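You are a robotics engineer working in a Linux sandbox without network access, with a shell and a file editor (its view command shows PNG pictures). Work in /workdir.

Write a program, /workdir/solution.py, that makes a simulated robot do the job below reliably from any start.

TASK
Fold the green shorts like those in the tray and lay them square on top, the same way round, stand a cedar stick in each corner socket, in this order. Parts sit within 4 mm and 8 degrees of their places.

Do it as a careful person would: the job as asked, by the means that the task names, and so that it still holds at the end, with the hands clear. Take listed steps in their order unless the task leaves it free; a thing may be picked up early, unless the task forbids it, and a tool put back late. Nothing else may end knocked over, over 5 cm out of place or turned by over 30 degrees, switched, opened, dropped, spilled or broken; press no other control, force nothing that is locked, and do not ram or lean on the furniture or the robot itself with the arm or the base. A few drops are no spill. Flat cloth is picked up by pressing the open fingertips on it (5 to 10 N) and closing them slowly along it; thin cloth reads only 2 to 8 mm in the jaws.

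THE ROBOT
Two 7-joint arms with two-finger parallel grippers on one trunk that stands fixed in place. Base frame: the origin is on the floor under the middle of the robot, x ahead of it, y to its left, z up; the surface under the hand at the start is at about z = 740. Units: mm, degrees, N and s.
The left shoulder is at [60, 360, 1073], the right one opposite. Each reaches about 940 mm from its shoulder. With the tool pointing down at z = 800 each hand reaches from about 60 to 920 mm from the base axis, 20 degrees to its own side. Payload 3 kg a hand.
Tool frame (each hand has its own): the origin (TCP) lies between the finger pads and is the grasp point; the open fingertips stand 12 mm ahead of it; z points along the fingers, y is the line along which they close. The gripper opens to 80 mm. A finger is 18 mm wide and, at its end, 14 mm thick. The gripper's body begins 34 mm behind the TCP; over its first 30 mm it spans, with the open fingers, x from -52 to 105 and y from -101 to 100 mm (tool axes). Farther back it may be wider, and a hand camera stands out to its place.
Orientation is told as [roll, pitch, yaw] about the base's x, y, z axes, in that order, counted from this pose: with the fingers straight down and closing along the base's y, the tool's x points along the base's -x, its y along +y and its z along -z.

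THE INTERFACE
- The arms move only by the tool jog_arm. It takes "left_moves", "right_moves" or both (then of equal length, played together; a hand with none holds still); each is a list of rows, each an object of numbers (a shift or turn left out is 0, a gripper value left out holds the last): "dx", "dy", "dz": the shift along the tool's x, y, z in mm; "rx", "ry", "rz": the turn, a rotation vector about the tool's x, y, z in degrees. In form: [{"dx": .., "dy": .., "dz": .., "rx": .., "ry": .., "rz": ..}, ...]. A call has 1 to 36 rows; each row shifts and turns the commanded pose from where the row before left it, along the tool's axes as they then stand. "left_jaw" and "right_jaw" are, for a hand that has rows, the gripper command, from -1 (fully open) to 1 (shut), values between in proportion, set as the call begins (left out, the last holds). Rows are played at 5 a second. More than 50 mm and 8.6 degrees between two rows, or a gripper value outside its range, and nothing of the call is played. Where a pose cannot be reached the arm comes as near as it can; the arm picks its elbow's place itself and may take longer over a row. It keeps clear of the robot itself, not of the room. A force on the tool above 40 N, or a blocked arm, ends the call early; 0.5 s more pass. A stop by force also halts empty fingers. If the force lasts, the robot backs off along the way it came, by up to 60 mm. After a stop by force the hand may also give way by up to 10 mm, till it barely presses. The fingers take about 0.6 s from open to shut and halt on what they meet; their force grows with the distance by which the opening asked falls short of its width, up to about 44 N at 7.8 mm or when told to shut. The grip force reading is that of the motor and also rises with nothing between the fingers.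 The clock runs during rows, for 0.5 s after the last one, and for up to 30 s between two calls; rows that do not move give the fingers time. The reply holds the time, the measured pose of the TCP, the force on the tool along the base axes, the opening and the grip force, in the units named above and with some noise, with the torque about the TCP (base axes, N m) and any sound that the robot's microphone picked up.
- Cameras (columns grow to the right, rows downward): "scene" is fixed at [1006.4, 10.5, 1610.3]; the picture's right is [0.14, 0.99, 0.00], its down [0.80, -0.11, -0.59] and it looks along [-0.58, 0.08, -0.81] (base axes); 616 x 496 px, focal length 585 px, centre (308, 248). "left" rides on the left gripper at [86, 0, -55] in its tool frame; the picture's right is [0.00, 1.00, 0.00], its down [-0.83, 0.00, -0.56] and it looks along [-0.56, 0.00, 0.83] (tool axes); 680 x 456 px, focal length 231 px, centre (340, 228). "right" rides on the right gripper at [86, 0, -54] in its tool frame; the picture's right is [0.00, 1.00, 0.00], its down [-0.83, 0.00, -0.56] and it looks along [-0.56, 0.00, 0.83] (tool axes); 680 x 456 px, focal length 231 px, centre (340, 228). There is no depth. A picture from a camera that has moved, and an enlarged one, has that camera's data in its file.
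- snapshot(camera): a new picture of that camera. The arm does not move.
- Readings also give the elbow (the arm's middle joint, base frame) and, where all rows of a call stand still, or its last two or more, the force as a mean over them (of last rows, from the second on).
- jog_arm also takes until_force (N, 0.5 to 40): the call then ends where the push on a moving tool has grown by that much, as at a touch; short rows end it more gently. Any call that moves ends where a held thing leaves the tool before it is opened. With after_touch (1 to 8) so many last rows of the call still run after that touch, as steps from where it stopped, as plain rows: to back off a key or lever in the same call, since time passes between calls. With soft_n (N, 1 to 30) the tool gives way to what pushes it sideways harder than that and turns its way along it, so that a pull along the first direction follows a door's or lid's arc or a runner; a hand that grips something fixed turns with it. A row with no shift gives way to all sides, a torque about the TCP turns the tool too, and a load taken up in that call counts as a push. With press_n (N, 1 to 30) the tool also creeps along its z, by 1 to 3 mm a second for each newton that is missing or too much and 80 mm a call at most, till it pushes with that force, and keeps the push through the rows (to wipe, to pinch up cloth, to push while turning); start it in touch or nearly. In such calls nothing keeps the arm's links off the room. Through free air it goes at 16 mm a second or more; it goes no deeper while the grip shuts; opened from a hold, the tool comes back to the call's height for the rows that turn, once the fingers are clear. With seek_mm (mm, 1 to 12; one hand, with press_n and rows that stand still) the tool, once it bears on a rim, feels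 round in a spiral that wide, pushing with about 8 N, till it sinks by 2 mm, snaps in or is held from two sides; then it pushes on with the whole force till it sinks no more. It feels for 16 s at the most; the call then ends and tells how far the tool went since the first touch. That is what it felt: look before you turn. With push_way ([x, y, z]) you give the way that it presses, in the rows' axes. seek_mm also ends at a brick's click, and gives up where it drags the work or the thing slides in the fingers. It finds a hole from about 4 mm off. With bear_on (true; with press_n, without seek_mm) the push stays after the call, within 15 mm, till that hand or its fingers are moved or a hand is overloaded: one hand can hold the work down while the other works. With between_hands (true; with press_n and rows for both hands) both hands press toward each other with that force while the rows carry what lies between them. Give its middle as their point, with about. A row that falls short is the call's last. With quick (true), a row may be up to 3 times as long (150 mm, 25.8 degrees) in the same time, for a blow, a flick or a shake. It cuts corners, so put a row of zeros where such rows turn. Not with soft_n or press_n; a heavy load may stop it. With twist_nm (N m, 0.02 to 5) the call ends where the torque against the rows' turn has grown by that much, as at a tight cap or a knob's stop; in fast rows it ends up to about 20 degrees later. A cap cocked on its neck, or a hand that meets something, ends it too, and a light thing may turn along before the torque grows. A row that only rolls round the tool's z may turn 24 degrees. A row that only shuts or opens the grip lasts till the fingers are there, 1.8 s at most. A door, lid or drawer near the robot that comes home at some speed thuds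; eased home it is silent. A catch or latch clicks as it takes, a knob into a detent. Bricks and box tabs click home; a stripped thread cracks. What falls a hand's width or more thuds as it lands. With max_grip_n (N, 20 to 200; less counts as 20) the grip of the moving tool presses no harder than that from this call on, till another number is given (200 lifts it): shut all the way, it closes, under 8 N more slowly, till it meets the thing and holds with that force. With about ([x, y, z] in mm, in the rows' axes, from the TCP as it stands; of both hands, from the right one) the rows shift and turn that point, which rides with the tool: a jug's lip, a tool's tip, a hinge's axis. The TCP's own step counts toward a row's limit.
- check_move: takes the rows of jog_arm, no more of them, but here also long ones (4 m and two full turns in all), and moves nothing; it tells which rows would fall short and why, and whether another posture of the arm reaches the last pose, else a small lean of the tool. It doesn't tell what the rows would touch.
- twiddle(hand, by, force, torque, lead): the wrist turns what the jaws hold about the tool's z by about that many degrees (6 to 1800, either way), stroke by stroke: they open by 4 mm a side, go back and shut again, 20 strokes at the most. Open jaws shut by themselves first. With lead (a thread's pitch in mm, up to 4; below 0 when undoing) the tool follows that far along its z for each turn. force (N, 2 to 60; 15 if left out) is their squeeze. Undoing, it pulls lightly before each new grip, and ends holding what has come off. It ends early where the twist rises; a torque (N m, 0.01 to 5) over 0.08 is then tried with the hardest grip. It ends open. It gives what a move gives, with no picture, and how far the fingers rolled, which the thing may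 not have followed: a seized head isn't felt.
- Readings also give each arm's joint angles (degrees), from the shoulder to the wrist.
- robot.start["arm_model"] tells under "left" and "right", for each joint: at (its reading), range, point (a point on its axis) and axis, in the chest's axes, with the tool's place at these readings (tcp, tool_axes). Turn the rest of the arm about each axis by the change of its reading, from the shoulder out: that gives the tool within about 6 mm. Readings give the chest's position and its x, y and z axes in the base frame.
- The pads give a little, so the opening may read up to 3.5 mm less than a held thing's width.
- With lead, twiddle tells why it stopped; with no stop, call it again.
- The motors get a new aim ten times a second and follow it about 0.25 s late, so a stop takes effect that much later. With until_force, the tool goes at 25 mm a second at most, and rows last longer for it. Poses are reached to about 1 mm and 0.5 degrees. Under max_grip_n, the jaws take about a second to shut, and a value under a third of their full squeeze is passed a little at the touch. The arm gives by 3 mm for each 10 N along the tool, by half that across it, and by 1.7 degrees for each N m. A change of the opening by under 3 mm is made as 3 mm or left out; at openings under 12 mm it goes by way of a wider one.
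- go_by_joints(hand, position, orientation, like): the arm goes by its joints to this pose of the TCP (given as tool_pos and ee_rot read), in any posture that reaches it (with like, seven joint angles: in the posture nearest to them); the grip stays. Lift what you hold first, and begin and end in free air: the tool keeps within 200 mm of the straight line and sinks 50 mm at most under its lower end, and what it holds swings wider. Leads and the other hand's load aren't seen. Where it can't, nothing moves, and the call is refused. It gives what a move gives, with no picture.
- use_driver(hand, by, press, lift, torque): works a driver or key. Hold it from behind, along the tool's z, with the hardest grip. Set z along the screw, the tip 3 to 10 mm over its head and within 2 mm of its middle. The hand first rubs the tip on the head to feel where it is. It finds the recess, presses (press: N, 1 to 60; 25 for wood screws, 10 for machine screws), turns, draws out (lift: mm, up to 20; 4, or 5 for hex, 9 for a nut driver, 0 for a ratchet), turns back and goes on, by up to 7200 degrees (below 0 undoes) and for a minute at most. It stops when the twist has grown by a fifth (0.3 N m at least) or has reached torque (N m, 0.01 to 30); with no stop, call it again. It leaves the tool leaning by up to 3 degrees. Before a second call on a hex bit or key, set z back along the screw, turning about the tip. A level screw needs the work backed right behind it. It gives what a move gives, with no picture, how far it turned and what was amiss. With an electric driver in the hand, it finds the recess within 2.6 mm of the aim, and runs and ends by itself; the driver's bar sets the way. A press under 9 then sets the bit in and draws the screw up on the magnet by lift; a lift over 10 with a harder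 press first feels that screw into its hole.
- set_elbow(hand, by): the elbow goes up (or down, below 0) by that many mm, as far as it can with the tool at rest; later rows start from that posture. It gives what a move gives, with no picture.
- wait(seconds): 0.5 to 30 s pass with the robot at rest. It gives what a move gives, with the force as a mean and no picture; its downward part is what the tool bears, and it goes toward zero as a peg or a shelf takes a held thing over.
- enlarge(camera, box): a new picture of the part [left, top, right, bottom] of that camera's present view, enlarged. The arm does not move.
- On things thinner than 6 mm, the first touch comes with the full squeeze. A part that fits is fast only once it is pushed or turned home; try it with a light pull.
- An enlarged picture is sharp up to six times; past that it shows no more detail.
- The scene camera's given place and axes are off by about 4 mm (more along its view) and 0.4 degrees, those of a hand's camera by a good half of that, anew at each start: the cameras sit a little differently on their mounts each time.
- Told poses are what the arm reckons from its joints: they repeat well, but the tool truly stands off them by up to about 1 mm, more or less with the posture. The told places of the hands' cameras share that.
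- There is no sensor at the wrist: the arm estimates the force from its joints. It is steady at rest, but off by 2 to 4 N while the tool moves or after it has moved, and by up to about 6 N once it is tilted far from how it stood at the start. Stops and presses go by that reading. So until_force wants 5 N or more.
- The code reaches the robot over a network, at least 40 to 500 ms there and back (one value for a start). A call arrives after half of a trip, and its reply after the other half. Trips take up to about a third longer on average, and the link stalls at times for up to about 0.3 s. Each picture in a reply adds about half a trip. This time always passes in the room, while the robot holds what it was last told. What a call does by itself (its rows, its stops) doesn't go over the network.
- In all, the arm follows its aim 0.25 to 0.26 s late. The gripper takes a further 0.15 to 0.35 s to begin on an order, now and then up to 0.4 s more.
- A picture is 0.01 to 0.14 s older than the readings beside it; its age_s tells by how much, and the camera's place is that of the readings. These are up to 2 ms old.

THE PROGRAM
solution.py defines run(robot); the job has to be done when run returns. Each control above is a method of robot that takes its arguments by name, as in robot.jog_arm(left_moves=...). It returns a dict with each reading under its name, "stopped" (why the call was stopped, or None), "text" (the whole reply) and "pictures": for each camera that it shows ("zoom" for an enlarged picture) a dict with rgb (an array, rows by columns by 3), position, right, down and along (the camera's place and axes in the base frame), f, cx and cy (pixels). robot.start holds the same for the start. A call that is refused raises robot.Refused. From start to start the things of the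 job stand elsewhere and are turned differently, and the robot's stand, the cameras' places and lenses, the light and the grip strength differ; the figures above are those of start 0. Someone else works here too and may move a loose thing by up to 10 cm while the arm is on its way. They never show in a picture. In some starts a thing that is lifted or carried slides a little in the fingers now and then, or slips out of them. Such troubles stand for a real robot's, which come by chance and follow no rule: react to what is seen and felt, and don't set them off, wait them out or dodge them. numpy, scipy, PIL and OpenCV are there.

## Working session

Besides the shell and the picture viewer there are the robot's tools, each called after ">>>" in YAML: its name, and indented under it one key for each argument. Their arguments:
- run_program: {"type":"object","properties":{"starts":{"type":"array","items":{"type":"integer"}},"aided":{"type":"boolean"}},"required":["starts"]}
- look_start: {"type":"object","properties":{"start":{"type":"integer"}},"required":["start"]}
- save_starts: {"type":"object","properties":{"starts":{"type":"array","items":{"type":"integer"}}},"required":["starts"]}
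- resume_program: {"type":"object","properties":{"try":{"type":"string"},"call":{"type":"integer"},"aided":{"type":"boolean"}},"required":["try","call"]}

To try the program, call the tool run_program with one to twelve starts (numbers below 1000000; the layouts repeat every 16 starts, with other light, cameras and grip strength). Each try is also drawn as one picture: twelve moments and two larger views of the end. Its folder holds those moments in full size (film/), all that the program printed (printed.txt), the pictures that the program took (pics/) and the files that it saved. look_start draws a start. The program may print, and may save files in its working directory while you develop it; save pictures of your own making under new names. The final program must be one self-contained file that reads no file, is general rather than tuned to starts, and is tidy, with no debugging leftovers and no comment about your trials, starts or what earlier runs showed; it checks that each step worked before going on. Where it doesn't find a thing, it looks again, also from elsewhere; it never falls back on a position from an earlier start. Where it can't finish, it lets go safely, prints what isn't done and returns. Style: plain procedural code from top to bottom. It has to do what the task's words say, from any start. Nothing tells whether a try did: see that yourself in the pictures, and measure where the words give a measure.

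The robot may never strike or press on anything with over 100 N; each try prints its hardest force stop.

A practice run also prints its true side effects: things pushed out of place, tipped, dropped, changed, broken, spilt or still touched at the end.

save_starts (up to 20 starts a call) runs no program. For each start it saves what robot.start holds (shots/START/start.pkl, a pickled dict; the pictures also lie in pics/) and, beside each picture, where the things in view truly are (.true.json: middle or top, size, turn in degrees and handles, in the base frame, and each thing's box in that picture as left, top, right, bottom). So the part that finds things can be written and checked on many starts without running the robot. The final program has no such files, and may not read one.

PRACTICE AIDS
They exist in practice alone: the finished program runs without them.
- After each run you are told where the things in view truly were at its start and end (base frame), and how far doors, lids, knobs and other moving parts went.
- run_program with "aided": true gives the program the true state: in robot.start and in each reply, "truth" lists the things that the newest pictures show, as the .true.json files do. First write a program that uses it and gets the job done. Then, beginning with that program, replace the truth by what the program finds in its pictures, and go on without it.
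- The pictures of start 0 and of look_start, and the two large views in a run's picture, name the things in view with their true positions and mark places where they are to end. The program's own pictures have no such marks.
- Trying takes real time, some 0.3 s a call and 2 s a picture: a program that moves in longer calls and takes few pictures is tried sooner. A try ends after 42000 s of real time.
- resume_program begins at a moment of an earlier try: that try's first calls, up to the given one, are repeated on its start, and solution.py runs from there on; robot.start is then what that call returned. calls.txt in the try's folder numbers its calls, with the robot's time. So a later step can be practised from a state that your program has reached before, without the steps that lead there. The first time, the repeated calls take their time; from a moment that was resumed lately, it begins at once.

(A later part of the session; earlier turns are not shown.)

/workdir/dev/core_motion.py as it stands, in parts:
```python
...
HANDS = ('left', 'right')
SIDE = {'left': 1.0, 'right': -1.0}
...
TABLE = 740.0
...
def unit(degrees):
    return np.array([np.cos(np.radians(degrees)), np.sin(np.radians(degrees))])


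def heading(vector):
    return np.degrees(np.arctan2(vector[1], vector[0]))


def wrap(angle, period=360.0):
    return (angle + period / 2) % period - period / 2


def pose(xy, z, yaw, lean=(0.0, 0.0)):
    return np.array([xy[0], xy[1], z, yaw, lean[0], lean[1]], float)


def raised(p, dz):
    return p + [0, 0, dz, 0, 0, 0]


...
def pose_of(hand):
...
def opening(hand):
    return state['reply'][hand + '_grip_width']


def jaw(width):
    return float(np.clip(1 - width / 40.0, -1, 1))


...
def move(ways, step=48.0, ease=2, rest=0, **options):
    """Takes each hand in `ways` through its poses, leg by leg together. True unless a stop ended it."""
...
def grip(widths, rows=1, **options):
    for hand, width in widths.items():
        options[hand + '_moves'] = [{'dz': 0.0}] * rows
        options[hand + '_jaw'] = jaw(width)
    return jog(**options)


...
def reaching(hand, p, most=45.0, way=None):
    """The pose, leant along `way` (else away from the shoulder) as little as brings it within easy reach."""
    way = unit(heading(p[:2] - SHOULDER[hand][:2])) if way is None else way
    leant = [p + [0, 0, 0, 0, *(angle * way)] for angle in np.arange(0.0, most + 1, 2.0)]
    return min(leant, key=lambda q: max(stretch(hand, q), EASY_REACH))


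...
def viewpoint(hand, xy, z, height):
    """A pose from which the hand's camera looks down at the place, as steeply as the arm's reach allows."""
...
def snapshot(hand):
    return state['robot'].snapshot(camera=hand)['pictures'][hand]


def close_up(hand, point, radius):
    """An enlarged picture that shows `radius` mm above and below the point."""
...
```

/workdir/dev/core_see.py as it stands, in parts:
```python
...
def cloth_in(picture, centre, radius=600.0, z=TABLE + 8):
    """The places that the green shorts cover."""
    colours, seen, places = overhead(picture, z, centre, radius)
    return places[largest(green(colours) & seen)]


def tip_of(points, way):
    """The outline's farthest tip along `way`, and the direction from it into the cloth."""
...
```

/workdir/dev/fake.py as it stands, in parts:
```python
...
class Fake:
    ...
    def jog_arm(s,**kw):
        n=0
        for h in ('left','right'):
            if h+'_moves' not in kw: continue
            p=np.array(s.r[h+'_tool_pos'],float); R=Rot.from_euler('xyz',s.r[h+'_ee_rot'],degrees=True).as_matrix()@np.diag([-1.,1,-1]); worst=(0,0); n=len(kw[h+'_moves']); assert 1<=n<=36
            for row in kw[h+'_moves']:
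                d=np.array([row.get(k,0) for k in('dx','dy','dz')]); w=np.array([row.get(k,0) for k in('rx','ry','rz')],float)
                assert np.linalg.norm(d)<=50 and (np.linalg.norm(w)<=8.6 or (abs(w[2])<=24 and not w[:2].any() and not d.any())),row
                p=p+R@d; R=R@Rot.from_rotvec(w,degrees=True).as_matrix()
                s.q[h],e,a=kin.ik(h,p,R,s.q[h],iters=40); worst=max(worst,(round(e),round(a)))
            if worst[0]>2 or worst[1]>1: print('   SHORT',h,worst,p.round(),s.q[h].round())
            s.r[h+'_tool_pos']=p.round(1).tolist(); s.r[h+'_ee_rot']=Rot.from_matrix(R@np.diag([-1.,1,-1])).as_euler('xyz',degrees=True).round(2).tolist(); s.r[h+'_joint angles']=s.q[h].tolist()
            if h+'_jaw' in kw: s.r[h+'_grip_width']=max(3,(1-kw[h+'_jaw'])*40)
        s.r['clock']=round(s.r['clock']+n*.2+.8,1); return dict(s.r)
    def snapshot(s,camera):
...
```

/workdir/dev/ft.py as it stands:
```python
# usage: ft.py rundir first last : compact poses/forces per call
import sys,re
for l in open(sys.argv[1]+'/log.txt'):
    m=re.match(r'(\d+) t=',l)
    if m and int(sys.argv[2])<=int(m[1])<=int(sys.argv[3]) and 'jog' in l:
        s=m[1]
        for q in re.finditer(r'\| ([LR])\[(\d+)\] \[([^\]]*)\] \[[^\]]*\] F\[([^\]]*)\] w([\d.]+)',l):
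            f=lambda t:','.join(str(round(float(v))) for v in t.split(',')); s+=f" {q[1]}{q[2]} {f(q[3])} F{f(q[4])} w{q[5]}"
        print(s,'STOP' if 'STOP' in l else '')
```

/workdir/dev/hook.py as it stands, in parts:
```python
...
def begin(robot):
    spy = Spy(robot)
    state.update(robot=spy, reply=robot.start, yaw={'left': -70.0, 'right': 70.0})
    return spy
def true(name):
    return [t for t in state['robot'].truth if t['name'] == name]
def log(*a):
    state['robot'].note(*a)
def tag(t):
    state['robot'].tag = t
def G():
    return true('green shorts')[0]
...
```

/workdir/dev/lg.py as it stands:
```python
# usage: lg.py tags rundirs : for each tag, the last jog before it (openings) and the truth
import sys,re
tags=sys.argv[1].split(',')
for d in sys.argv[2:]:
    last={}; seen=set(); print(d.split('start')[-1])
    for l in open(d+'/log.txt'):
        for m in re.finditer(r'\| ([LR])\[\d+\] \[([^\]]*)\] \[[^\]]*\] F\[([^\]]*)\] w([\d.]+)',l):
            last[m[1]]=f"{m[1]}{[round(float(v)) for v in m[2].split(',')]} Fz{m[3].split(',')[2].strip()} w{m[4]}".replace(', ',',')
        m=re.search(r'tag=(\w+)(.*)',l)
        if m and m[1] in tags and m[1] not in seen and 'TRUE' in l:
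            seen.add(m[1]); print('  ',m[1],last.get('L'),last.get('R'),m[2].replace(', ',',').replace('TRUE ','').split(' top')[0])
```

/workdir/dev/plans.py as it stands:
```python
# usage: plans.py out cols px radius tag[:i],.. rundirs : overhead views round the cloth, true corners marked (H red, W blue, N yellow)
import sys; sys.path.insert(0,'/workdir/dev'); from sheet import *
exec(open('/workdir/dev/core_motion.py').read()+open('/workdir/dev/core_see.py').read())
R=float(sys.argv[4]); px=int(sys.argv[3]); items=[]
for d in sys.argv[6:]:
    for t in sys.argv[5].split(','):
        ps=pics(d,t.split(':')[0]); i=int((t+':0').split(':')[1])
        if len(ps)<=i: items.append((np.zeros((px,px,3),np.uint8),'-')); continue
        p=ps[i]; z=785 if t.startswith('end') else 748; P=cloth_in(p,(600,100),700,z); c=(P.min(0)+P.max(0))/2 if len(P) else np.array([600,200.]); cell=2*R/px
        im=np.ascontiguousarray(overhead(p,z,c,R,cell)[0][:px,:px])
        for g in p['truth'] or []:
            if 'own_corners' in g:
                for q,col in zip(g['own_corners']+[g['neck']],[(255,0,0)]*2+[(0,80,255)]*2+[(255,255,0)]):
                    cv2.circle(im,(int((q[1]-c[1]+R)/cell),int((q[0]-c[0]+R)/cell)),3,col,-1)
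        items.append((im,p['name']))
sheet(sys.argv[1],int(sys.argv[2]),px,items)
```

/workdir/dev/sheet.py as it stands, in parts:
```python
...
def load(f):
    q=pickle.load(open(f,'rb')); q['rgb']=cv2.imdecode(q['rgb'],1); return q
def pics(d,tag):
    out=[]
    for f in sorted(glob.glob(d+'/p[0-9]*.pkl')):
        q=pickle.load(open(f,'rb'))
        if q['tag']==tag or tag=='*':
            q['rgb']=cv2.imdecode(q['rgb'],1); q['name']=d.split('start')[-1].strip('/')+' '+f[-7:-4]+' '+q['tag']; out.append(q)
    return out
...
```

View /workdir/tmp/a.png

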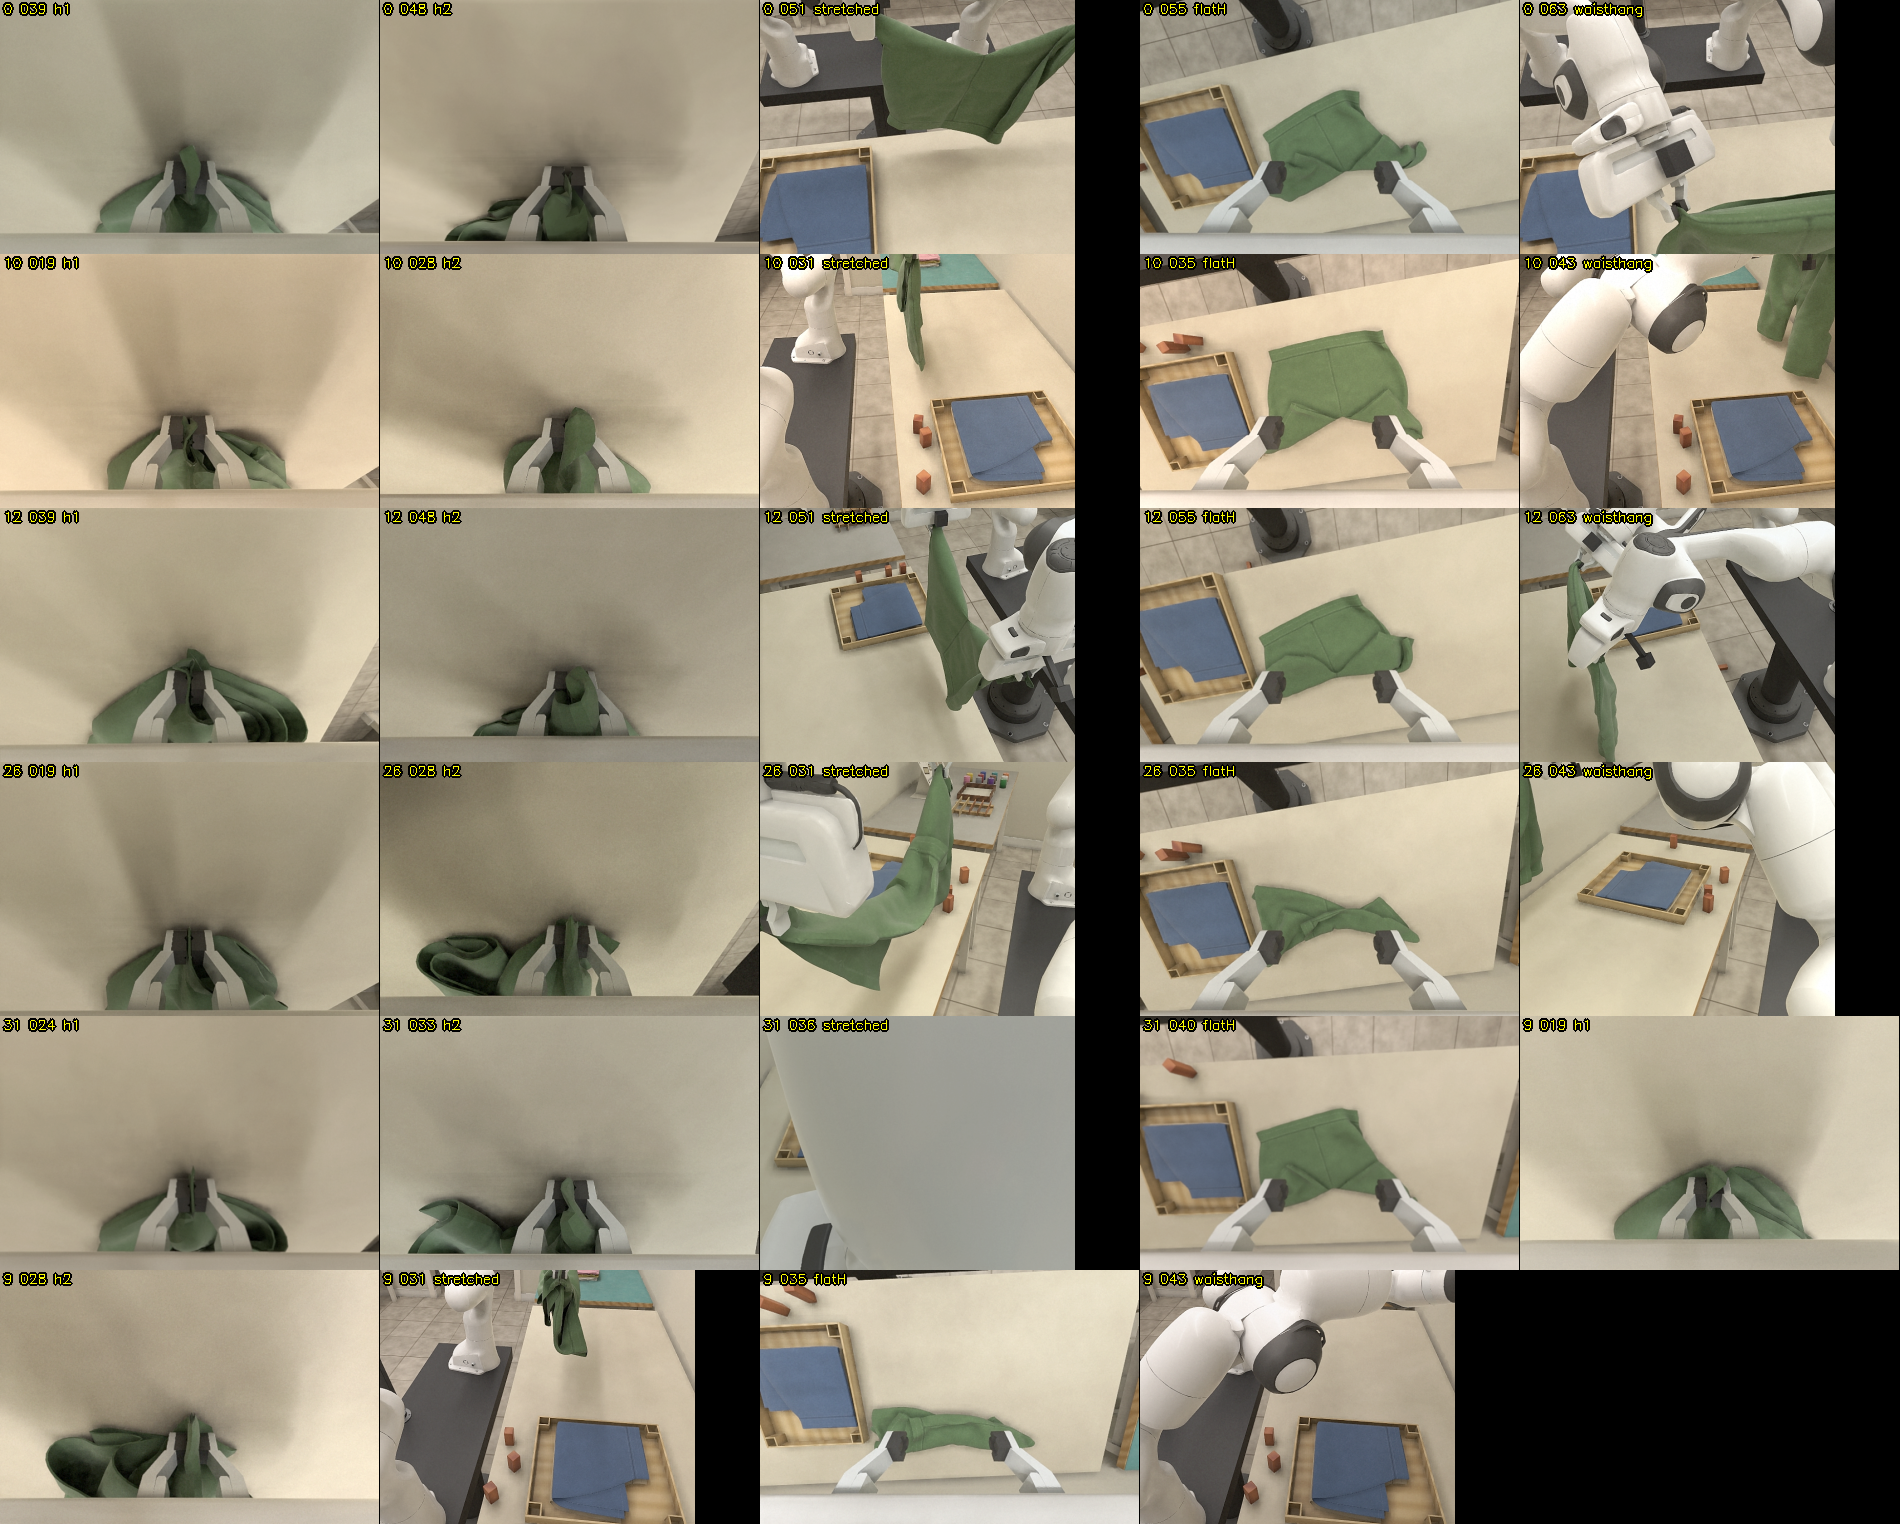

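```bash
cd /workdir; cat dev/kin.py; python dev/lg.py flatH,flatW,crossed,flipped runs/012_start{10,12}; python dev/ft.py runs/012_start10 36 58; grep -h "meet" runs/*/log.txt | cut -c1-420 | head -5
```

```text
import numpy as np, pickle
from scipy.spatial.transform import Rotation as Rot
from scipy.optimize import least_squares
st = pickle.load(open('/workdir/shots/0/start.pkl','rb'))
M = st['arm_model']; CH = np.array([0,0,1073.])
def rod(a,t):
    K=np.array([[0,-a[2],a[1]],[a[2],0,-a[0]],[-a[1],a[0],0]]); return np.eye(3)+np.sin(t)*K+(1-np.cos(t))*K@K
def fk(h,q,full=False):
    m=M[h]; R=np.eye(3); t=np.zeros(3); P=[];A=[]
    for i in range(7):
        a=np.array(m['axis'][i]); a/=np.linalg.norm(a); p=np.array(m['point'][i])
        P.append(R@p+t+CH); A.append(R@a)
        Ri=rod(a,np.radians(q[i]-m['at'][i]))
        t=t+R@(p-Ri@p); R=R@Ri
    T=np.array(m['tool_axes']).T
    out=(R@np.array(m['tcp'])+t+CH, R@T)
    return out+(np.array(P),np.array(A)) if full else out
def ik(h,p,R,q0=None,margin=3,iters=120):
    m=M[h]; q=np.array(m['at'] if q0 is None else q0,float); lo,hi=np.array(m['range']).T; lo=lo+margin; hi=hi-margin
    for it in range(iters):
        x,Q,P,A=fk(h,q,True)
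        e=np.r_[(p-x)/300,Rot.from_matrix(R@Q.T).as_rotvec()]
        if np.linalg.norm(e)<3e-4: break
        J=np.vstack([np.cross(A,x-P).T/300,A.T])
        w=np.ones(7)
        for k in range(2):
            Jw=J*w; d=w*(Jw.T@np.linalg.solve(Jw@Jw.T+2e-3*np.eye(6),e))
            d=np.degrees(d); d*=min(1,12/np.abs(d).max())
            bad=((q+d>hi)|(q+d<lo))
            if not bad.any(): break
            w[bad]=0.02
        q=np.clip(q+d,lo,hi)
    return q,np.linalg.norm(e[:3])*300,np.degrees(np.linalg.norm(e[3:]))
def axes(z,xh):
    z=np.array(z,float); z/=np.linalg.norm(z); x=np.array(xh,float); x-=z*(x@z); x/=np.linalg.norm(x)
    return np.column_stack([x,np.cross(z,x),z])
if __name__=='__main__':
    for z in (800,):
      for tilt in (0,15,25,35,45,55):
        t=np.radians(tilt); out=[]
        for name,xh,q7 in (('camtop',[1,0,1],-164),('camside',[0,1,0],-74),('camnear',[-1,0,0],16)):
            R=axes([np.sin(t),0,-np.cos(t)],xh); q=np.array([0,30,0,90,0,90,q7]); best=0
            for r in range(740,930,4):
                q,e,a=ik('right',np.array([60+r,-360,z]),R,q)
                if e<1 and a<.5: best=r; qb=q.round()
                elif best: break
            out.append((name,best))
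        print(z,tilt,out,qb)
10
   flatH L[547,283,1106] Fz0.6 w70.0 R[430,-150,1000] Fz0.3 w69.6  H[[864,585,755],[774,-12,750]] W[[453,92,745],[447,469,760]] N[438,289,743]
   flatW L[647,313,1135] Fz-1.8 w59.4 R[429,-156,1003] Fz0.5 w60.4  H[[806,521,754],[803,1,753]] W[[348,134,749],[346,491,758]] N[360,325,746]
   crossed L[400,566,762] Fz2.0 w4.4 R[512,174,1043] Fz-0.7 w43.6  H[[564,596,755],[565,-10,753]] W[[548,138,743],[580,483,741]] N[572,317,742]
   flipped L[534,159,1037] Fz0.5 w44.0 R[429,-251,1002] Fz0.7 w43.6  H[[527,143,751],[563,-14,753]] W[[546,136,742],[507,299,775]] N[571,313,742]
12
   flatH L[682,252,1108] Fz-0.8 w70.2 R[430,-180,1000] Fz1.2 w69.9  H[[771,504,774],[829,13,749]] W[[686,-1,744],[604,359,750]] N[627,186,742]
   flatW L[690,283,1135] Fz-0.7 w59.7 R[428,-186,1004] Fz1.0 w59.7  H[[859,475,753],[832,13,752]] W[[449,95,667],[445,452,672]] N[444,279,673]
   crossed L[549,535,761] Fz1.1 w2.7 R[615,106,1057] Fz-1.6 w44.4  H[[725,544,777],[714,-2,754]] W[[829,101,748],[807,481,756]] N[818,297,743]
   flipped L[684,132,1039] Fz0.2 w44.1 R[429,-280,1001] Fz1.4 w44.4  H[[640,140,749],[713,-3,754]] W[[828,101,747],[803,102,776]] N[819,274,762]
36 L11 465,453,757 F0,-1,2 w64.0 R11 467,114,756 F0,0,2 w63.6 
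37 L4 465,454,755 F1,-1,6 w64.0 R4 467,115,754 F0,-1,6 w63.6 
38 L5 466,451,755 F0,-5,7 w5.0 R5 467,117,754 F1,4,7 w5.2 
41 L3 465,451,793 F0,-4,0 w4.6 R3 466,117,792 F0,5,-1 w5.2 
42 L20 822,401,1223 F1,-6,0 w3.2 R20 821,63,1223 F1,5,-2 w5.0 
44 L21 365,484,764 F-1,-16,1 w3.4 R21 368,142,765 F1,14,0 w5.0 
45 L1 365,480,764 F-1,-1,1 w59.4 R1 366,146,766 F1,-1,0 w60.4 
46 L14 647,313,1135 F1,0,-2 w59.4 R14 429,-156,1003 F0,0,0 w60.4 
48 L17 625,532,757 F0,0,3 w44.2 R17 613,54,757 F1,-2,1 w44.4 
49 L4 625,532,755 F-1,-1,7 w44.2 R4 613,54,754 F0,-3,7 w44.4 
50 L5 625,532,755 F0,-2,7 w4.8 R5 614,54,754 F0,-2,8 w8.6 
53 L3 625,531,793 F0,1,0 w4.2 R3 613,54,789 F0,0,0 w3.6 
54 L14 700,567,1045 F-2,-1,0 w4.4 R14 701,58,1044 F0,0,-2 w3.6 
56 L17 400,566,762 F1,-1,2 w4.4 R17 401,60,763 F4,-1,6 w4.0 
57 R1 401,60,763 F2,0,0 w43.6 
58 R11 512,174,1043 F-1,0,-1 w43.6 
89 t=191.5 jog_arm {} | L[16] [730.6, -12.8, 826.8] [-0.5, -7.2, -89.5] F[0.6, -0.7, -0.7] w2.9 q[-11, 91, 85, 64, -84, 79, -36] | R[16] [743.8, -103.4, 822.3] [-0.4, -7.9, 90.4] F[-2.3, -1.3, -0.4] w2.9 q[19, 48, 0, 83, 10, 45, -78] !! left hand out of reach, approached as far as the arm can: row 15 (row 15: the arm would meet the other arm; short by 16.0 mm and 0.0 degrees)
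96 t=204.7 jog_arm {'right_jaw': 0.1, 'left_jaw': 0.1} | L[18] [702.1, -6.9, 920.1] [-1.3, -7.3, -153.6] F[0.2, 0.1, -0.3] w35.8 q[-9, 82, 86, 63, -74, 93, -99] | R[18] [612.9, -65.4, 915.7] [-0.4, -6.9, 17.6] F[-0.8, -2.0, -1.6] w36.2 q[40, 22, -12, 115, 5, 36, 7] !! left hand out of reach, approached as far as the arm can: row 15 (row 15: the arm would meet the other arm; short by 16.0 mm and 5.0 degrees)
98 t=214.2 jog_arm {'until_force': 6} | L[28] [711.4, -17.4, 857.2] [-1.0, -7.5, -157.8] F[-0.9, -0.2, 0.7] w35.8 q[-5, 84, 80, 58, -73, 87, -106] !! left hand out of reach, approached as far as the arm can: row 14 (row 14: the arm would meet the other arm; short by 4.0 mm and 0.0 degrees)
108 t=240.9 jog_arm {'right_jaw': 0.0, 'left_jaw': 0.0} | L[29] [617.0, 303.9, 1005.6] [-12.3, 0.0, -109.5] F[-1.0, -1.3, -0.2] w40.6 q[-60, 70, 96, 104, -63, 102, -62] | R[29] [505.5, 211.9, 945.8] [-0.2, 0.0, 36.4] F[-0.2, -1.0, -0.1] w40.0 q[57, 38, -6, 80, 4, 60, 13] !! right hand out of reach, approached as far as the arm can: row 12 (row 12: the arm would meet the other arm; short by 23.0 mm and 5.0 degrees)
109 t=242.2 jog_arm {'until_force': 6} | R[36] [506.1, 216.3, 943.3] [-0.1, 0.0, 36.0] F[-0.3, -0.1, -2.1] w40.0 q[57, 39, -6, 79, 4, 61, 13] !! right hand out of reach, approached as far as the arm can: row 2 (row 2: the arm would meet the other arm; short by 5.0 mm and 1.0 degrees)
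```

```bash
cd /workdir; python - <<'E'
import json,numpy as np
for k in range(16):
    th={}
    for c in ('scene','left','right'):
        for t in json.load(open(f'shots/{k}/pics/000_{c}.true.json'))['things']: th[(t['name'],tuple(t['centre']))]=t
    T=[t for t in th.values() if t['name']=='storage tray'][0]; T0=np.array(T['centre'][:2]); g=[t for t in th.values() if t['name']=='green shorts'][0]
    print(k,T0,T.get('yaw'),'heap',(np.array(g['centre'][:2])-T0).round(), 'sticks',[(np.array(t['centre'][:2])-T0).astype(int).tolist() for t in th.values() if t['name']=='cedar stick'])
print({t['name'] for t in th.values()})
E
python dev/plans.py tmp/a.png 6 300 250 heap runs/012_start{0,10,11,12,15,2,25,26,31,4,6,9}
```

```text
0 [ 735. -150.] -90.0 heap [-107.  431.] sticks [[-279, 102], [-270, 48], [-284, 325], [-244, -127]]
1 [ 735. -150.] -90.0 heap [ -6. 483.] sticks [[-277, 105], [-250, -29], [-281, 41], [-263, -164]]
2 [ 735. -250.] -90.0 heap [ -4. 443.] sticks [[-186, 251], [-241, 260], [-257, -88], [-277, -10]]
3 [ 735. -300.] -90.0 heap [-46. 446.] sticks [[-147, 304], [-291, 121], [-258, -162], [-237, -101]]
4 [ 685. -200.] -90.0 heap [-13. 514.] sticks [[-272, -73], [-235, 224], [-254, 13], [-282, 103]]
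5 [ 685. -200.] -90.0 heap [-64. 541.] sticks [[-281, 138], [-262, 0], [-174, 268], [-239, -134]]
6 [ 785. -300.] -90.0 heap [-41. 478.] sticks [[-271, 142], [-259, -176], [-242, 63], [-243, -92]]
7 [ 685. -100.] -90.0 heap [ -2. 433.] sticks [[-272, 258], [-273, 61], [-283, -88], [-276, -192]]
8 [ 785. -200.] -90.0 heap [-40. 506.] sticks [[-272, 122], [-240, -8], [-205, 300], [-246, 67]]
9 [ 535. -150.] -90.0 heap [-72. 437.] sticks [[-253, -14], [-283, 79], [-273, 266], [-299, -117]]
10 [ 635. -200.] -90.0 heap [-12. 513.] sticks [[-281, 127], [-237, 19], [-264, -125], [-252, 73]]
11 [ 585. -150.] -90.0 heap [-29. 527.] sticks [[-277, -90], [-176, 228], [-253, -13], [-284, 125]]
12 [ 785. -100.] -90.0 heap [-104.  409.] sticks [[-249, -79], [-290, -147], [-251, 43], [-295, 207]]
13 [ 735. -250.] -90.0 heap [-56. 502.] sticks [[-292, 115], [-251, 281], [-266, 13], [-252, -43]]
14 [ 685. -300.] -90.0 heap [-116.  523.] sticks [[-238, 155], [-293, 145], [-234, 69], [-257, -1]]
15 [ 635. -150.] -90.0 heap [-98. 440.] sticks [[-282, 265], [-279, 179], [-297, 55], [-239, -155]]
{'folded beige shorts', 'folded blue shorts', 'cedar stick', 'storage tray', 'green shorts'}
```

View /workdir/tmp/a.png

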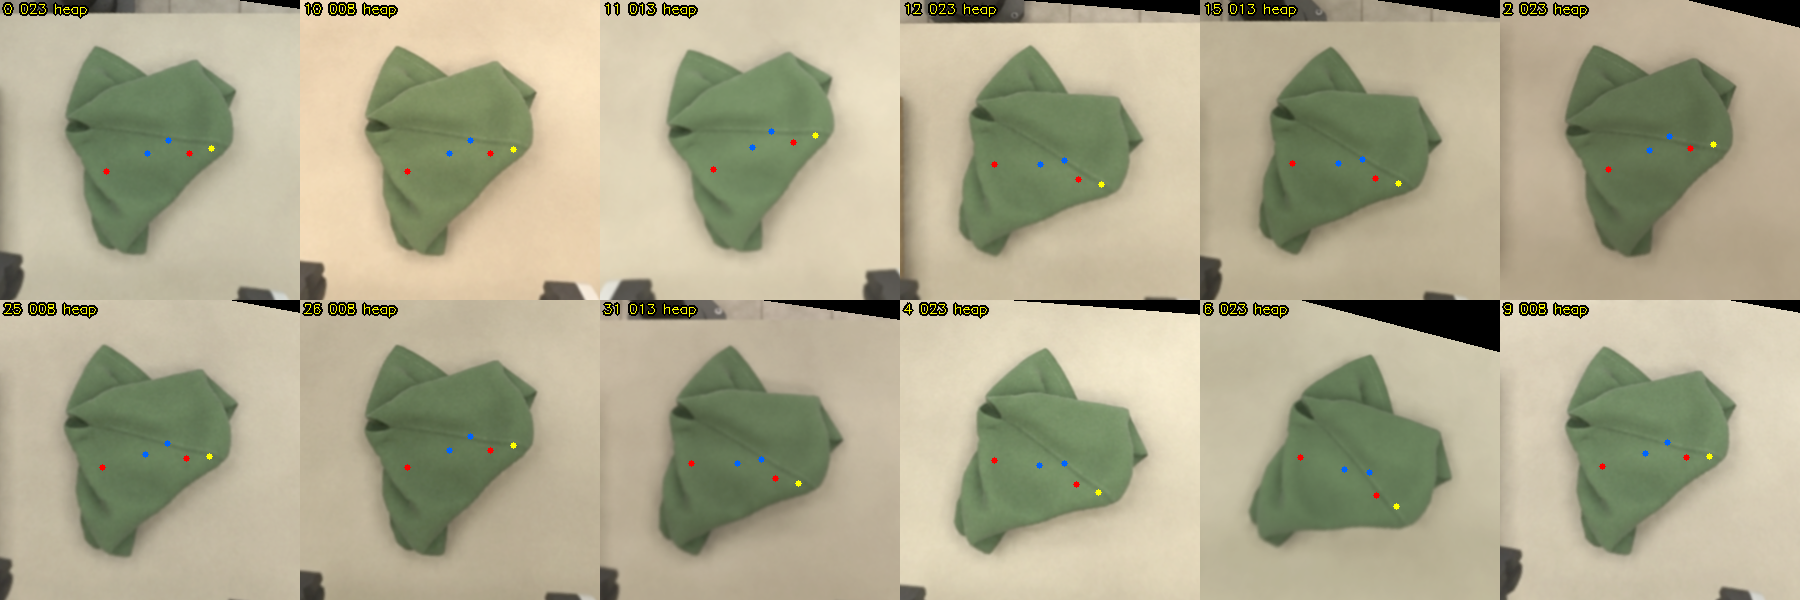

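```bash
cd /workdir; cat > tmp/g1.py <<'E'
import sys; sys.path.insert(0,'/workdir/dev'); from sheet import *
exec(open('/workdir/dev/core_motion.py').read()+open('/workdir/dev/core_see.py').read())
for d in sys.argv[2:]:
    for p in pics(d,sys.argv[1]):
        P=cloth_in(p,(600,250),700)
        if not len(P): continue
        a,ia=tip_of(P,unit(152)); b,ib=tip_of(P,unit(208)); s=np.linalg.norm(a-b); u=(a-b)/s; n=np.array([u[1],-u[0]])
        U=(P-(a+b)/2)@u; V=(P-(a+b)/2)@n
        edge=[V[np.abs(U-k)<3].min() if (np.abs(U-k)<3).any() else 999 for k in np.linspace(-s/2+20,s/2-20,9)]
        box=((np.abs(U)<165)&(V>30)&(V<230)).sum()*4/(330*200)
        wid=[(int(U[np.abs(V-k)<3].min()),int(U[np.abs(V-k)<3].max())) if (np.abs(V-k)<3).any() else 0 for k in (100,200,270,350)]
        g=[t for t in p['truth'] if 'own_corners' in t][0]; W=np.array(g['own_corners'][2:])[:,:2]
        print(p['name'],'area',len(P)*4//1000,'span',int(s),'dir',int(heading(n)),'edge',int(min(edge)),int(max(edge)),'fill %.2f'%box,wid,'err',[int(np.linalg.norm(W-t,axis=1).min()) for t in (a,b)])
E
python tmp/g1.py flatH runs/012_start*; python tmp/g1.py flatW runs/012_start*
```

```text
0 055 flatH area 124 span 343 dir 11 edge -25 -1 fill 1.00 [(-203, 169), (-214, 221), (-246, 327), 0] err [8, 16]
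10 035 flatH area 148 span 367 dir 0 edge -10 0 fill 1.00 [(-214, 227), (-241, 256), (-204, 253), (-239, 296)] err [1, 7]
12 055 flatH area 122 span 355 dir 12 edge -14 0 fill 1.00 [(-216, 215), (-186, 285), (67, 293), 0] err [0, 14]
26 035 flatH area 76 span 441 dir -14 edge -2 50 fill 0.67 [(-212, 341), (-116, -50), 0, 0] err [288, 38]
31 040 flatH area 113 span 336 dir 9 edge -18 -1 fill 0.98 [(-202, 179), (-130, 224), (-154, 270), 0] err [21, 16]
6 055 flatH area 70 span 475 dir -3 edge -33 0 fill 0.54 [(-182, 179), 0, 0, 0] err [368, 5]
9 035 flatH area 60 span 435 dir -6 edge -16 5 fill 0.46 [(-209, 382), 0, 0, 0] err [295, 73]
10 047 flatW area 200 span 353 dir 0 edge 4 14 fill 1.00 [(-224, 210), (-260, 238), (-278, 236), (-310, 236)] err [4, 1]
12 067 flatW area 184 span 388 dir 0 edge -5 -1 fill 1.00 [(-244, 223), (-258, 225), (-294, 233), (-295, 218)] err [21, 17]
26 047 flatW area 116 span 373 dir 0 edge 0 114 fill 0.79 [(-202, 215), (-207, 224), (-209, 134), (-205, 44)] err [377, 6]
6 067 flatW area 93 span 369 dir -3 edge -1 38 fill 0.97 [(-205, 223), (-183, 221), (-108, 15), 0] err [377, 17]
9 047 flatW area 104 span 408 dir -1 edge -2 73 fill 0.79 [(-209, 264), (-217, 64), (-220, 37), (-203, -149)] err [285, 73]
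```

```bash
cd /workdir; cat > dev/build.py <<'E'
# usage: build.py expfile start start ... : lane index by start
import sys,pickle
lanes={pickle.load(open(f'/workdir/shots/{k}/start.pkl','rb'))['left_tool_pos'][0]:i for i,k in enumerate(sys.argv[2:])}
assert len(lanes)==len(sys.argv[2:])
src=''.join(open('/workdir/dev/'+f).read()+'\n' for f in ('core_motion.py','core_see.py','hook.py'))+f'LANES={lanes}\n'+open(sys.argv[1]).read()
open('/workdir/solution.py','w').write(src)
E
cat > dev/e10.py <<'E'
class Failed(Exception): pass
def both(*pairs, **kw):
    return move({h: [p[h] for p in pairs] for h in pairs[0]}, **kw)
def need(ok, what):
    if not ok: raise Failed(what)
def pinch(ps, width, name):
    need(move({h: [raised(p, 100), p] for h, p in ps.items()}, ease=3, **{h + '_jaw': jaw(width) for h in ps}), name + ' approach')
    grip({h: width for h in ps}, rows=4, press_n=7)
    grip({h: 0 for h in ps}, rows=5, press_n=7, max_grip_n=100)
    tag(name); [snapshot(h) for h in ps]
    move({h: [raised(pose_of(h), 30)] for h in ps}, step=25)
    need(all(opening(h) > 1 for h in ps), name + ' missed')
def view(hand, xy, name, height=420, others={}):
    move({hand: [raised(pose_of(hand), max(0, 880 - pose_of(hand)[2])), viewpoint(hand, np.array(xy), TABLE, height)], **others}, ease=3)
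    tag(name); return snapshot(hand)
def top(hand, xy, name, height=420, others={}):
    return cloth_in(view(hand, xy, name, height, others), xy)
def at_tip(hand, points, way, near, depth=22):
    tip, inward = tip_of(points, way)
    yaw = near + wrap(heading(inward) - near)
    return reaching(hand, pose(tip + depth * inward, 757, yaw), 24)
def trail(start, way, length, laid, yaw):
    marks = [(0, length + 25), (35, length - 35), (110, length - 65), (laid + 70, length - laid + 15)]
    return [reaching('left', pose(start + way * a, TABLE + h, yaw), 50) for a, h in marks]
def pair(x, y, half, z, yaw, most=80, lean=0):
    return {h: reaching(h, pose((x, y + SIDE[h] * half), z, yaw[h], (lean, 0)), most) for h in HANDS}
def span():
    return np.linalg.norm(pose_of('left')[:3] - pose_of('right')[:3])
def tighten(most, force):
    more = (most - span()) / 2
    move({h: [pose_of(h) + [0, SIDE[h] * more, 0, 0, 0, 0]] for h in HANDS}, step=5, ease=1, until_force=force)
    need(all(opening(h) > 1 for h in HANDS), 'lost in stretch'); log('span', span()); return span()
def waist_of(P):
    (a, ia), (b, ib) = tip_of(P, unit(152)), tip_of(P, unit(208)); s = np.linalg.norm(a - b); u = (a - b) / s
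    U, V = (P - (a + b) / 2) @ u, (P - (a + b) / 2) @ [u[1], -u[0]]
    fill = ((np.abs(U) < 160) & (V > 30) & (V < 210)).sum() * 4 / (320 * 180); log('waist', s, fill * 100, len(P) * 4)
    return 315 < s < 400 and fill > 0.94 and len(P) * 4 > 105000
def run(robot):
    spy = begin(robot)
    try: work(robot, LANES[robot.start['left_tool_pos'][0]])
    except Failed as e: print('FAILED', e); tag('failed'); snapshot('scene')
def work(robot, lane):
    T0 = np.array(true('storage tray')[0]['centre'][:2]); B = np.array(true('folded blue shorts')[0]['centre'][:2]); xe = T0[0] - 320
    T = np.array([min(T0[0], 650), -235.0]); B = B + T - T0
    sticks = {tuple(t['centre']): t for t in true('cedar stick')}.values(); spots = [(max(xe + 60, 420) + 70 * i, min(T0[1], T[1]) - 222) for i in (3, 2, 1, 0)]
    xy = np.array(G()['centre'][:2])
    move({'left': [pose((420, 560), 1050, 0)]})
    for t in sorted(sticks, key=lambda t: t['centre'][1]):
        c = np.array(t['centre'])
        if c[1] - T[1] > 60 or T[0] < T0[0]:
            p = pose(c, 787, wrap(t['yaw'], 90)); move({'right': [raised(p, 70), p]}, right_jaw=jaw(55)); grip({'right': 0})
            q = pose(spots.pop(0), 787.5, 0); h = 7 if T[0] < T0[0] else 75
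            move({'right': [raised(p, h), pose((xe + 60, c[1]), 787 + h, 0), pose((xe + 60, q[1]), 787 + h, 0), raised(q, h), q]}, ease=3); grip({'right': 48}); move({'right': [raised(pose_of('right'), 70)]})
    ps = {h: pose(T0 + [-197.5, 110 * SIDE[h]], 772, -90 * SIDE[h]) for h in HANDS}
    move({h: [raised(p, 110), p] for h, p in ps.items()}, left_jaw=jaw(36), right_jaw=jaw(36)); grip({'left': 0, 'right': 0})
    move({h: [p + [*(T - T0), 0, 0, 0, 0]] for h, p in ps.items()}, step=20, ease=3); grip({'left': 36, 'right': 36})
    move({h: [raised(pose_of(h), 120)] for h in HANDS})
    rest = pose((450, T[1] - 60), 1020, 60)
    P = top('left', xy, 'heap', others={'right': [rest, rest]}); xy = P.mean(axis=0)
    tail = P[np.argmax(np.linalg.norm(P - xy, axis=1))]; at = xy + [0.6, 0.8, 0.45][lane % 3] * (tail - xy); yaw = wrap(heading(tail - xy), 180)
    p = reaching('left', pose(at, 768, yaw), 20)
    move({'left': [raised(p, 100), p]}, left_jaw=jaw(60)); grip({'left': 0}); move({'left': [raised(p, 40)]})
    if opening('left') < 1: p[2] = 759; pinch({'left': p}, 60, 'heap2')
    S = np.array([max(xe + 125, 450), T[1] + 310]); way = unit(68)
    path = [reaching('left', pose(S + way * a, TABLE + h, 0), 50) for a, h in [(40, 640), (110, 560), (440, 250)]]
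    need(move({'left': [pose(xy, 1150, 0), path[0]]}, ease=4, rest=2) and move({'left': path[1:]}, step=40, ease=3), 'lay1'); grip({'left': 60})
    P = top('left', S + way * 260, 'lay1', 450)
    yc = T[1] + 520; x0 = max(xe + 50, 380); out = {'left': -90, 'right': 90}; x1 = min(x0 + 380, 825)
    aside = lambda: {'right': [raised(pose_of('right'), 130), pose((430, T[1] + 50), 1000, 90)]}
    for attempt in range(3):
        try:
            p = at_tip('left', P, -way if attempt == 0 else unit(-90), 20 if attempt == 0 else 30, 15); pinch({'left': p}, 42, 'h1')
            way = unit(65); path = trail(S, way, 680, [260, 190][lane // 3 % 2], [-20, -110, 70][(lane // 6 + attempt) % 3]); axis = unit(p[3])
            need(move({'left': [pose(p[:2] + axis * 60, 1000, p[3]), reaching('left', pose(p[:2] + axis * 100, 1400, path[0][3]), 50), path[0]]}, ease=5, rest=2) and move({'left': path[1:]}, step=40, ease=3), 'lay2')
            P = top('right', S + way * 50, 'lay2', 330)
            p = at_tip('right', P, -way, 70, 16); pinch({'right': p}, 46, 'h2')
            half = min(span(), 540) / 2 - 5
            hems = lambda x, z: pair(x, yc - 10, half, z, out)
            need(both({'left': pose_of('left') + [-40, 0, 40, 0, 0, 0], 'right': raised(p, 200)}, hems(x0 + 40, 1270), ease=4, rest=2), 'lift')
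            tag('slack'); snapshot('scene')
            half = tighten(720, 7) / 2 - 14
            need(both(hems(x0 - 15, 1150), ease=3, rest=3), 'lower')
            tag('stretched'); snapshot('scene')
            need(both(hems(x0 + 25, 1085), hems(x0 + 105, 1050), hems(x1, max(1150 - (x1 - x0), 790)), step=35, ease=3), 'layH')
        except Failed as e:
            print('retry', e); holder = [h for h in HANDS if opening(h) > 1]
            if holder: move({h: [raised(pose_of(h), -max(0, pose_of(h)[2] - 900))] for h in holder})
        grip({'left': 70, 'right': 70})
        P = top('left', (x0 + 130, yc - 10), 'flatH', 520, aside())
        if waist_of(P): break
        print('not flat', attempt)
    else: raise Failed('spread')
    ps = {h: at_tip(h, P, unit(180 - 28 * SIDE[h]), 0, 19) for h in HANDS}
    for h in HANDS: ps[h][3] = -45 * SIDE[h]
    pinch(ps, 56, 'waist'); half = span() / 2 - 5
    xb = np.clip(xe + 40, 365, 420); diag = {'left': -45, 'right': 45}
    waist = lambda x, z, y=yc, most=80: pair(x, y, half, z, diag, most, 15)
    need(both(waist(x0 + 170, 1100, yc - 40), waist(xb + 390, 1260, yc - 70), waist(xb + 445, 1225, yc - 80), ease=4, rest=3), 'hangW')
    need(both(waist(xb + 415, 1150, yc - 70), waist(xb + 340, 1105, yc - 50), waist(xb + 60, 830, yc, 10), waist(xb, 764, yc, 0), step=35, ease=3), 'layW')
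    held = {h: pose_of(h)[:2] for h in HANDS}
    grip({'left': 60, 'right': 60})
    P = top('left', (xb + 220, yc), 'flatW', 540, aside()); log('area', len(P) * 4)
    ps = {}
    for h in HANDS:
        ring = P[(np.abs(np.linalg.norm(P - held[h], axis=1) - 257) < 2) & (P[:, 0] > held[h][0])]
        edge = ring[np.argmax(SIDE[h] * ring[:, 1])]
        ps[h] = reaching(h, pose(edge - [0, 14 * SIDE[h]], 757, -90 * SIDE[h]), 16)
    pinch(ps, 40, 'seams')
    xf = B[0] - 136; yp = B[1] + 157; half = span() / 2 - 3
    seams = lambda x, z, most=60, y=yp: pair(x, y, half, z, out, most, 10)
    need(both({h: raised(p, 170) for h, p in ps.items()}, seams(ps['left'][0], 1070, y=yc - 40), seams(xf + 200, 1130), ease=4, rest=1), 'hangS')
    half = tighten(570, 7) / 2 - [2, 5][lane % 2]
    need(both(seams(xf + 330, 1085), ease=3, rest=3), 'outS')
    tag('crosshang'); snapshot('scene')
    end = seams(xf, 799, 0); end['left'][2] = 778
    need(both(seams(xf + 305, 1030), seams(xf + 235, 985), seams(xf + 160, 930, 10), seams(xf + 55, 842, 0), end, step=30, ease=3), 'layS')
    both({'left': end['left'] + [0, -8, -12, 0, 0, 0], 'right': end['right']})
    grip({'left': 40, 'right': 40})
    picture = view('left', (xf + 130, yp + 20), 'crossed', 520, {'right': [raised(pose_of('right'), 100), pose((400, -480), 1000, 150)]})
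    low, high = cloth_in(picture, (xf + 130, yp)), cloth_in(picture, (xf + 130, yp), z=785)
    HL, SL, HR, SR = tip_of(low, unit(60)), tip_of(low, unit(135)), tip_of(high, unit(-60)), tip_of(high, unit(-135))
    log('corners', *[c[0] - B for c in (HL, SL, HR, SR)])
    wait = pose((xf - 60, yp + 480), 960, -45)
    move({'left': [wait]})
    p = reaching('right', pose(HL[0] + 15 * unit(225), 757, 225), 26); pinch({'right': p}, 42, 'hem')
    sl = SL[0] + 17 * unit(-45); sr = SR[0] + 17 * unit(45); hr = HR[0] + 15 * unit(135); C = (sl + sr) / 2
    need(move({'right': [pose(sl + 168 * unit(-36), 795, 144, (6, 8))]}, step=30, ease=3), 'lead')
    pinch({'left': pose(sl, 757, -45, (6, -6))}, 42, 'fold')
    up, far = [(1, 1), (0.7, 1), (1, 0.3), (0.7, 1.4)][lane % 4]
    def flip(s, d, dz, lean):
        s = np.array(s, float); s[0] = 15 + (s[0] - 15) * far; s[2] *= up; a = C + s[:2]
        return {'left': pose(a, 790 + s[2], d, 6 * unit(d) + [0, -lean]), 'right': pose(a + 160 * unit(d), 790 + s[2] + dz, d + 180, -6 * unit(d) + [0, lean / 2])}
    last = flip((70, -175, 70), -45, 0, 22); last['right'][:3] = [*hr, 806]; d = last['left'][:3] - last['right'][:3]; last['left'][:3] = last['right'][:3] + d * 165 / np.linalg.norm(d)
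    need(both(flip((25, 205, 60), -42, 10, 0), flip((70, 125, 150), -50, 0, 4), flip((95, 20, 185), -55, -15, 10), flip((90, -90, 160), -54, -40, 18), last, step=30, ease=3), 'flip')
    move({'right': [raised(last['right'], -9)]}); grip({'right': 36})
    move({'right': [raised(pose_of('right'), 90), pose((640, -560), 1000, 120)]})
    tag('half'); snapshot('right'); snapshot('left')
    need(move({'left': [pose(sr + [30, 25], 835, 0, (5, -12)), reaching('left', pose(sr, 803, 45), 20)]}, step=20, ease=3), 'close')
    grip({'left': 36})
    move({'left': [raised(pose_of('left'), 100), pose((450, 300), 1050, 0)]})
    view('right', B, 'end', 460); close_up('right', [*B, 790], 230); snapshot('scene')
    H = np.array(G()['own_corners']); print('rel', (H - [*B, 778]).astype(int).tolist(), (np.array(G()['neck']) - [*B, 778]).astype(int).tolist(), G()['top_z'])
E
python dev/build.py dev/e10.py 9 10 11 15 4 0 2 3 6 12 8 7
cat > tmp/f9.py <<'E'
import sys,os; sys.path.insert(0,'/workdir/dev'); os.makedirs('/workdir/tmp/fk',exist_ok=True); os.chdir('/workdir/tmp/fk')
from fake import Fake
import cv2
src=open('/workdir/solution.py').read()
for k in map(int,sys.argv[1:]):
    ns={}; exec(src,ns); np=ns['np']; r=Fake(k); print('start',k)
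    g=[t for t in r.start['truth'] if t['name']=='green shorts'][0]
    def poly(pts):
        m=np.zeros((1000,1000),np.uint8); cv2.fillPoly(m,[(np.array(pts)/2+[0,400]).astype(np.int32)],1); j,i=np.nonzero(m); return np.c_[i*2.,j*2.-800]
    def cloth_in(pic,c,**k):
        t=ns['state']['robot'].tag; c=np.array(c,float); u=ns['unit']
        if t=='heap': return poly([c+[190,0],c+[0,100],c-[100,0],c-[0,100]])
        if t in('lay1','lay2'): return poly([c-u(70)*(60 if t=='lay2' else 150),c+u(20)*150,c+u(120)*150])
        if t=='flatH': return poly([c+[-90,185],c+[-90,-185],c+[300,-300],c+[300,300]])
        if t=='flatW': return poly([c+[-235,185],c+[-235,-185],c+[220,-300],c+[220,300]])
        if t=='crossed': return poly([c+q for q in ([-135,262],[45,295],[50,210],[140,178],[140,-185],[50,-213],[45,-303],[-135,-267])])
        return poly([c+[100,0],c+[0,100],c-[100,0],c-[0,100]])
    ns['cloth_in']=cloth_in; ns['G']=lambda:g
    old=ns['tag']; ns['tag']=lambda t:(old(t),print(' .',t,end=''))
    ns['run'](r); print(r.r['clock'])
E
python - <<'E'
import re
s=open('/workdir/dev/fake.py').read()
if 'def gap' not in s:
    s=s.replace("n=0\n","n=0; Q={h:[] for h in ('left','right')}\n").replace("worst=max(worst,(round(e),round(a)))","worst=max(worst,(round(e),round(a))); Q[h].append(s.q[h])")
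    s=s.replace("        s.r['clock']=round(s.r['clock']+n*.2+.8,1)","        g=min((gap(*[Q[h][i] if Q[h] else s.q[h] for h in Q]),i) for i in range(n))\n        if g[0]<25: print('   CLOSE',g,n,s.r['left_tool_pos'],s.r['right_tool_pos'])\n        s.r['clock']=round(s.r['clock']+n*.2+.8,1)")
    s+='''
def balls(h,q):
    x,R,P,A=kin.fk(h,q,True); out=[]
    for a,b,r in ((P[1],P[3],65),(P[3],P[5],58),(P[5],P[6],52),(x-R[:,2]*250,x-R[:,2]*110,48),(x-R[:,2]*66-R[:,1]*72,x-R[:,2]*66+R[:,1]*72,33),(x-R[:,2]*70,x-R[:,2]*70+R[:,0]*85,25),(x,x-R[:,2]*40,18)):
        out+=[[*(a+(b-a)*t),r] for t in np.linspace(0,1,9)]
    return np.array(out)
def gap(ql,qr):
    a,b=balls('left',ql),balls('right',qr); return round((np.linalg.norm(a[:,None,:3]-b[None,:,:3],axis=2)-a[:,None,3]-b[None,:,3]).min())
'''
    open('/workdir/dev/fake.py','w').write(s)
E
python tmp/f9.py 9 3 12 6
```

```text
start 9
   SHORT right (42, 5) [ 630. -457.  788.] [-119.  -96.   97.  114.   98.   86.  -54.]
   SHORT right (42, 5) [ 560. -457.  787.] [-111.  -93.   99.  127.   98.   84.  -59.]
   SHORT right (42, 5) [ 490. -457.  787.] [-102.  -96.  100.  140.  102.   88.  -63.]
   CLOSE (-22, 4) 17 [520.9, 276.5, 1077.4] [450.0, -295.0, 1020.0]
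 . heap . lay1 . h1   CLOSE (4, 11) 12 [589.5, 374.1, 1175.0] [503.8, 158.4, 989.5]
 . lay2   CLOSE (19, 0) 8 [589.5, 374.1, 1175.0] [455.3, 77.1, 757.0]
 . h2 . slack . stretched . flatH . waist . flatW . seams . crosshang . crossed . hem   CLOSE (13, 9) 10 [406.6, 174.6, 757.0] [542.5, 75.8, 795.0]
   CLOSE (13, 0) 4 [406.6, 174.6, 757.0] [542.5, 75.8, 795.0]
   CLOSE (13, 0) 5 [406.6, 174.6, 757.0] [542.5, 75.8, 795.0]
 . fold   CLOSE (14, 0) 3 [406.6, 174.6, 787.0] [542.5, 75.8, 795.0]
   CLOSE (22, 0) 22 [470.5, -245.8, 863.8] [562.7, -369.8, 806.0]
 . half   CLOSE (-18, 2) 17 [450.0, 300.0, 1050.0] [640.0, -560.0, 1000.0]
 . endrel [[-33, 449, -37], [-48, 589, -37], [-73, 558, -5], [-55, 521, -28]] [-51, 628, -27] 818.0
226.4
start 3
 . heap . lay1 . h1 . lay2 . h2 . slack . stretched . flatH . waist . flatW . seams . crosshang . crossed . hem . fold . half . endrel [[46, 298, -37], [89, 432, -37], [54, 414, -5], [55, 373, -28]] [102, 469, -27] 818.0
231.8
start 12
 . heap . lay1 . h1 . lay2 . h2 . slack . stretched . flatH . waist . flatW . seams . crosshang . crossed . hem . fold . half . endrel [[48, 463, -37], [73, 602, -37], [41, 579, -5], [48, 539, -28]] [81, 640, -27] 818.0
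233.4
start 6
 . heap . lay1 . h1 . lay2 . h2 . slack . stretched . flatH . waist . flatW . seams . crosshang . crossed . hem . fold . half . endrel [[88, 330, -37], [152, 456, -37], [114, 444, -5], [109, 403, -28]] [170, 490, -27] 818.0
230.4
```

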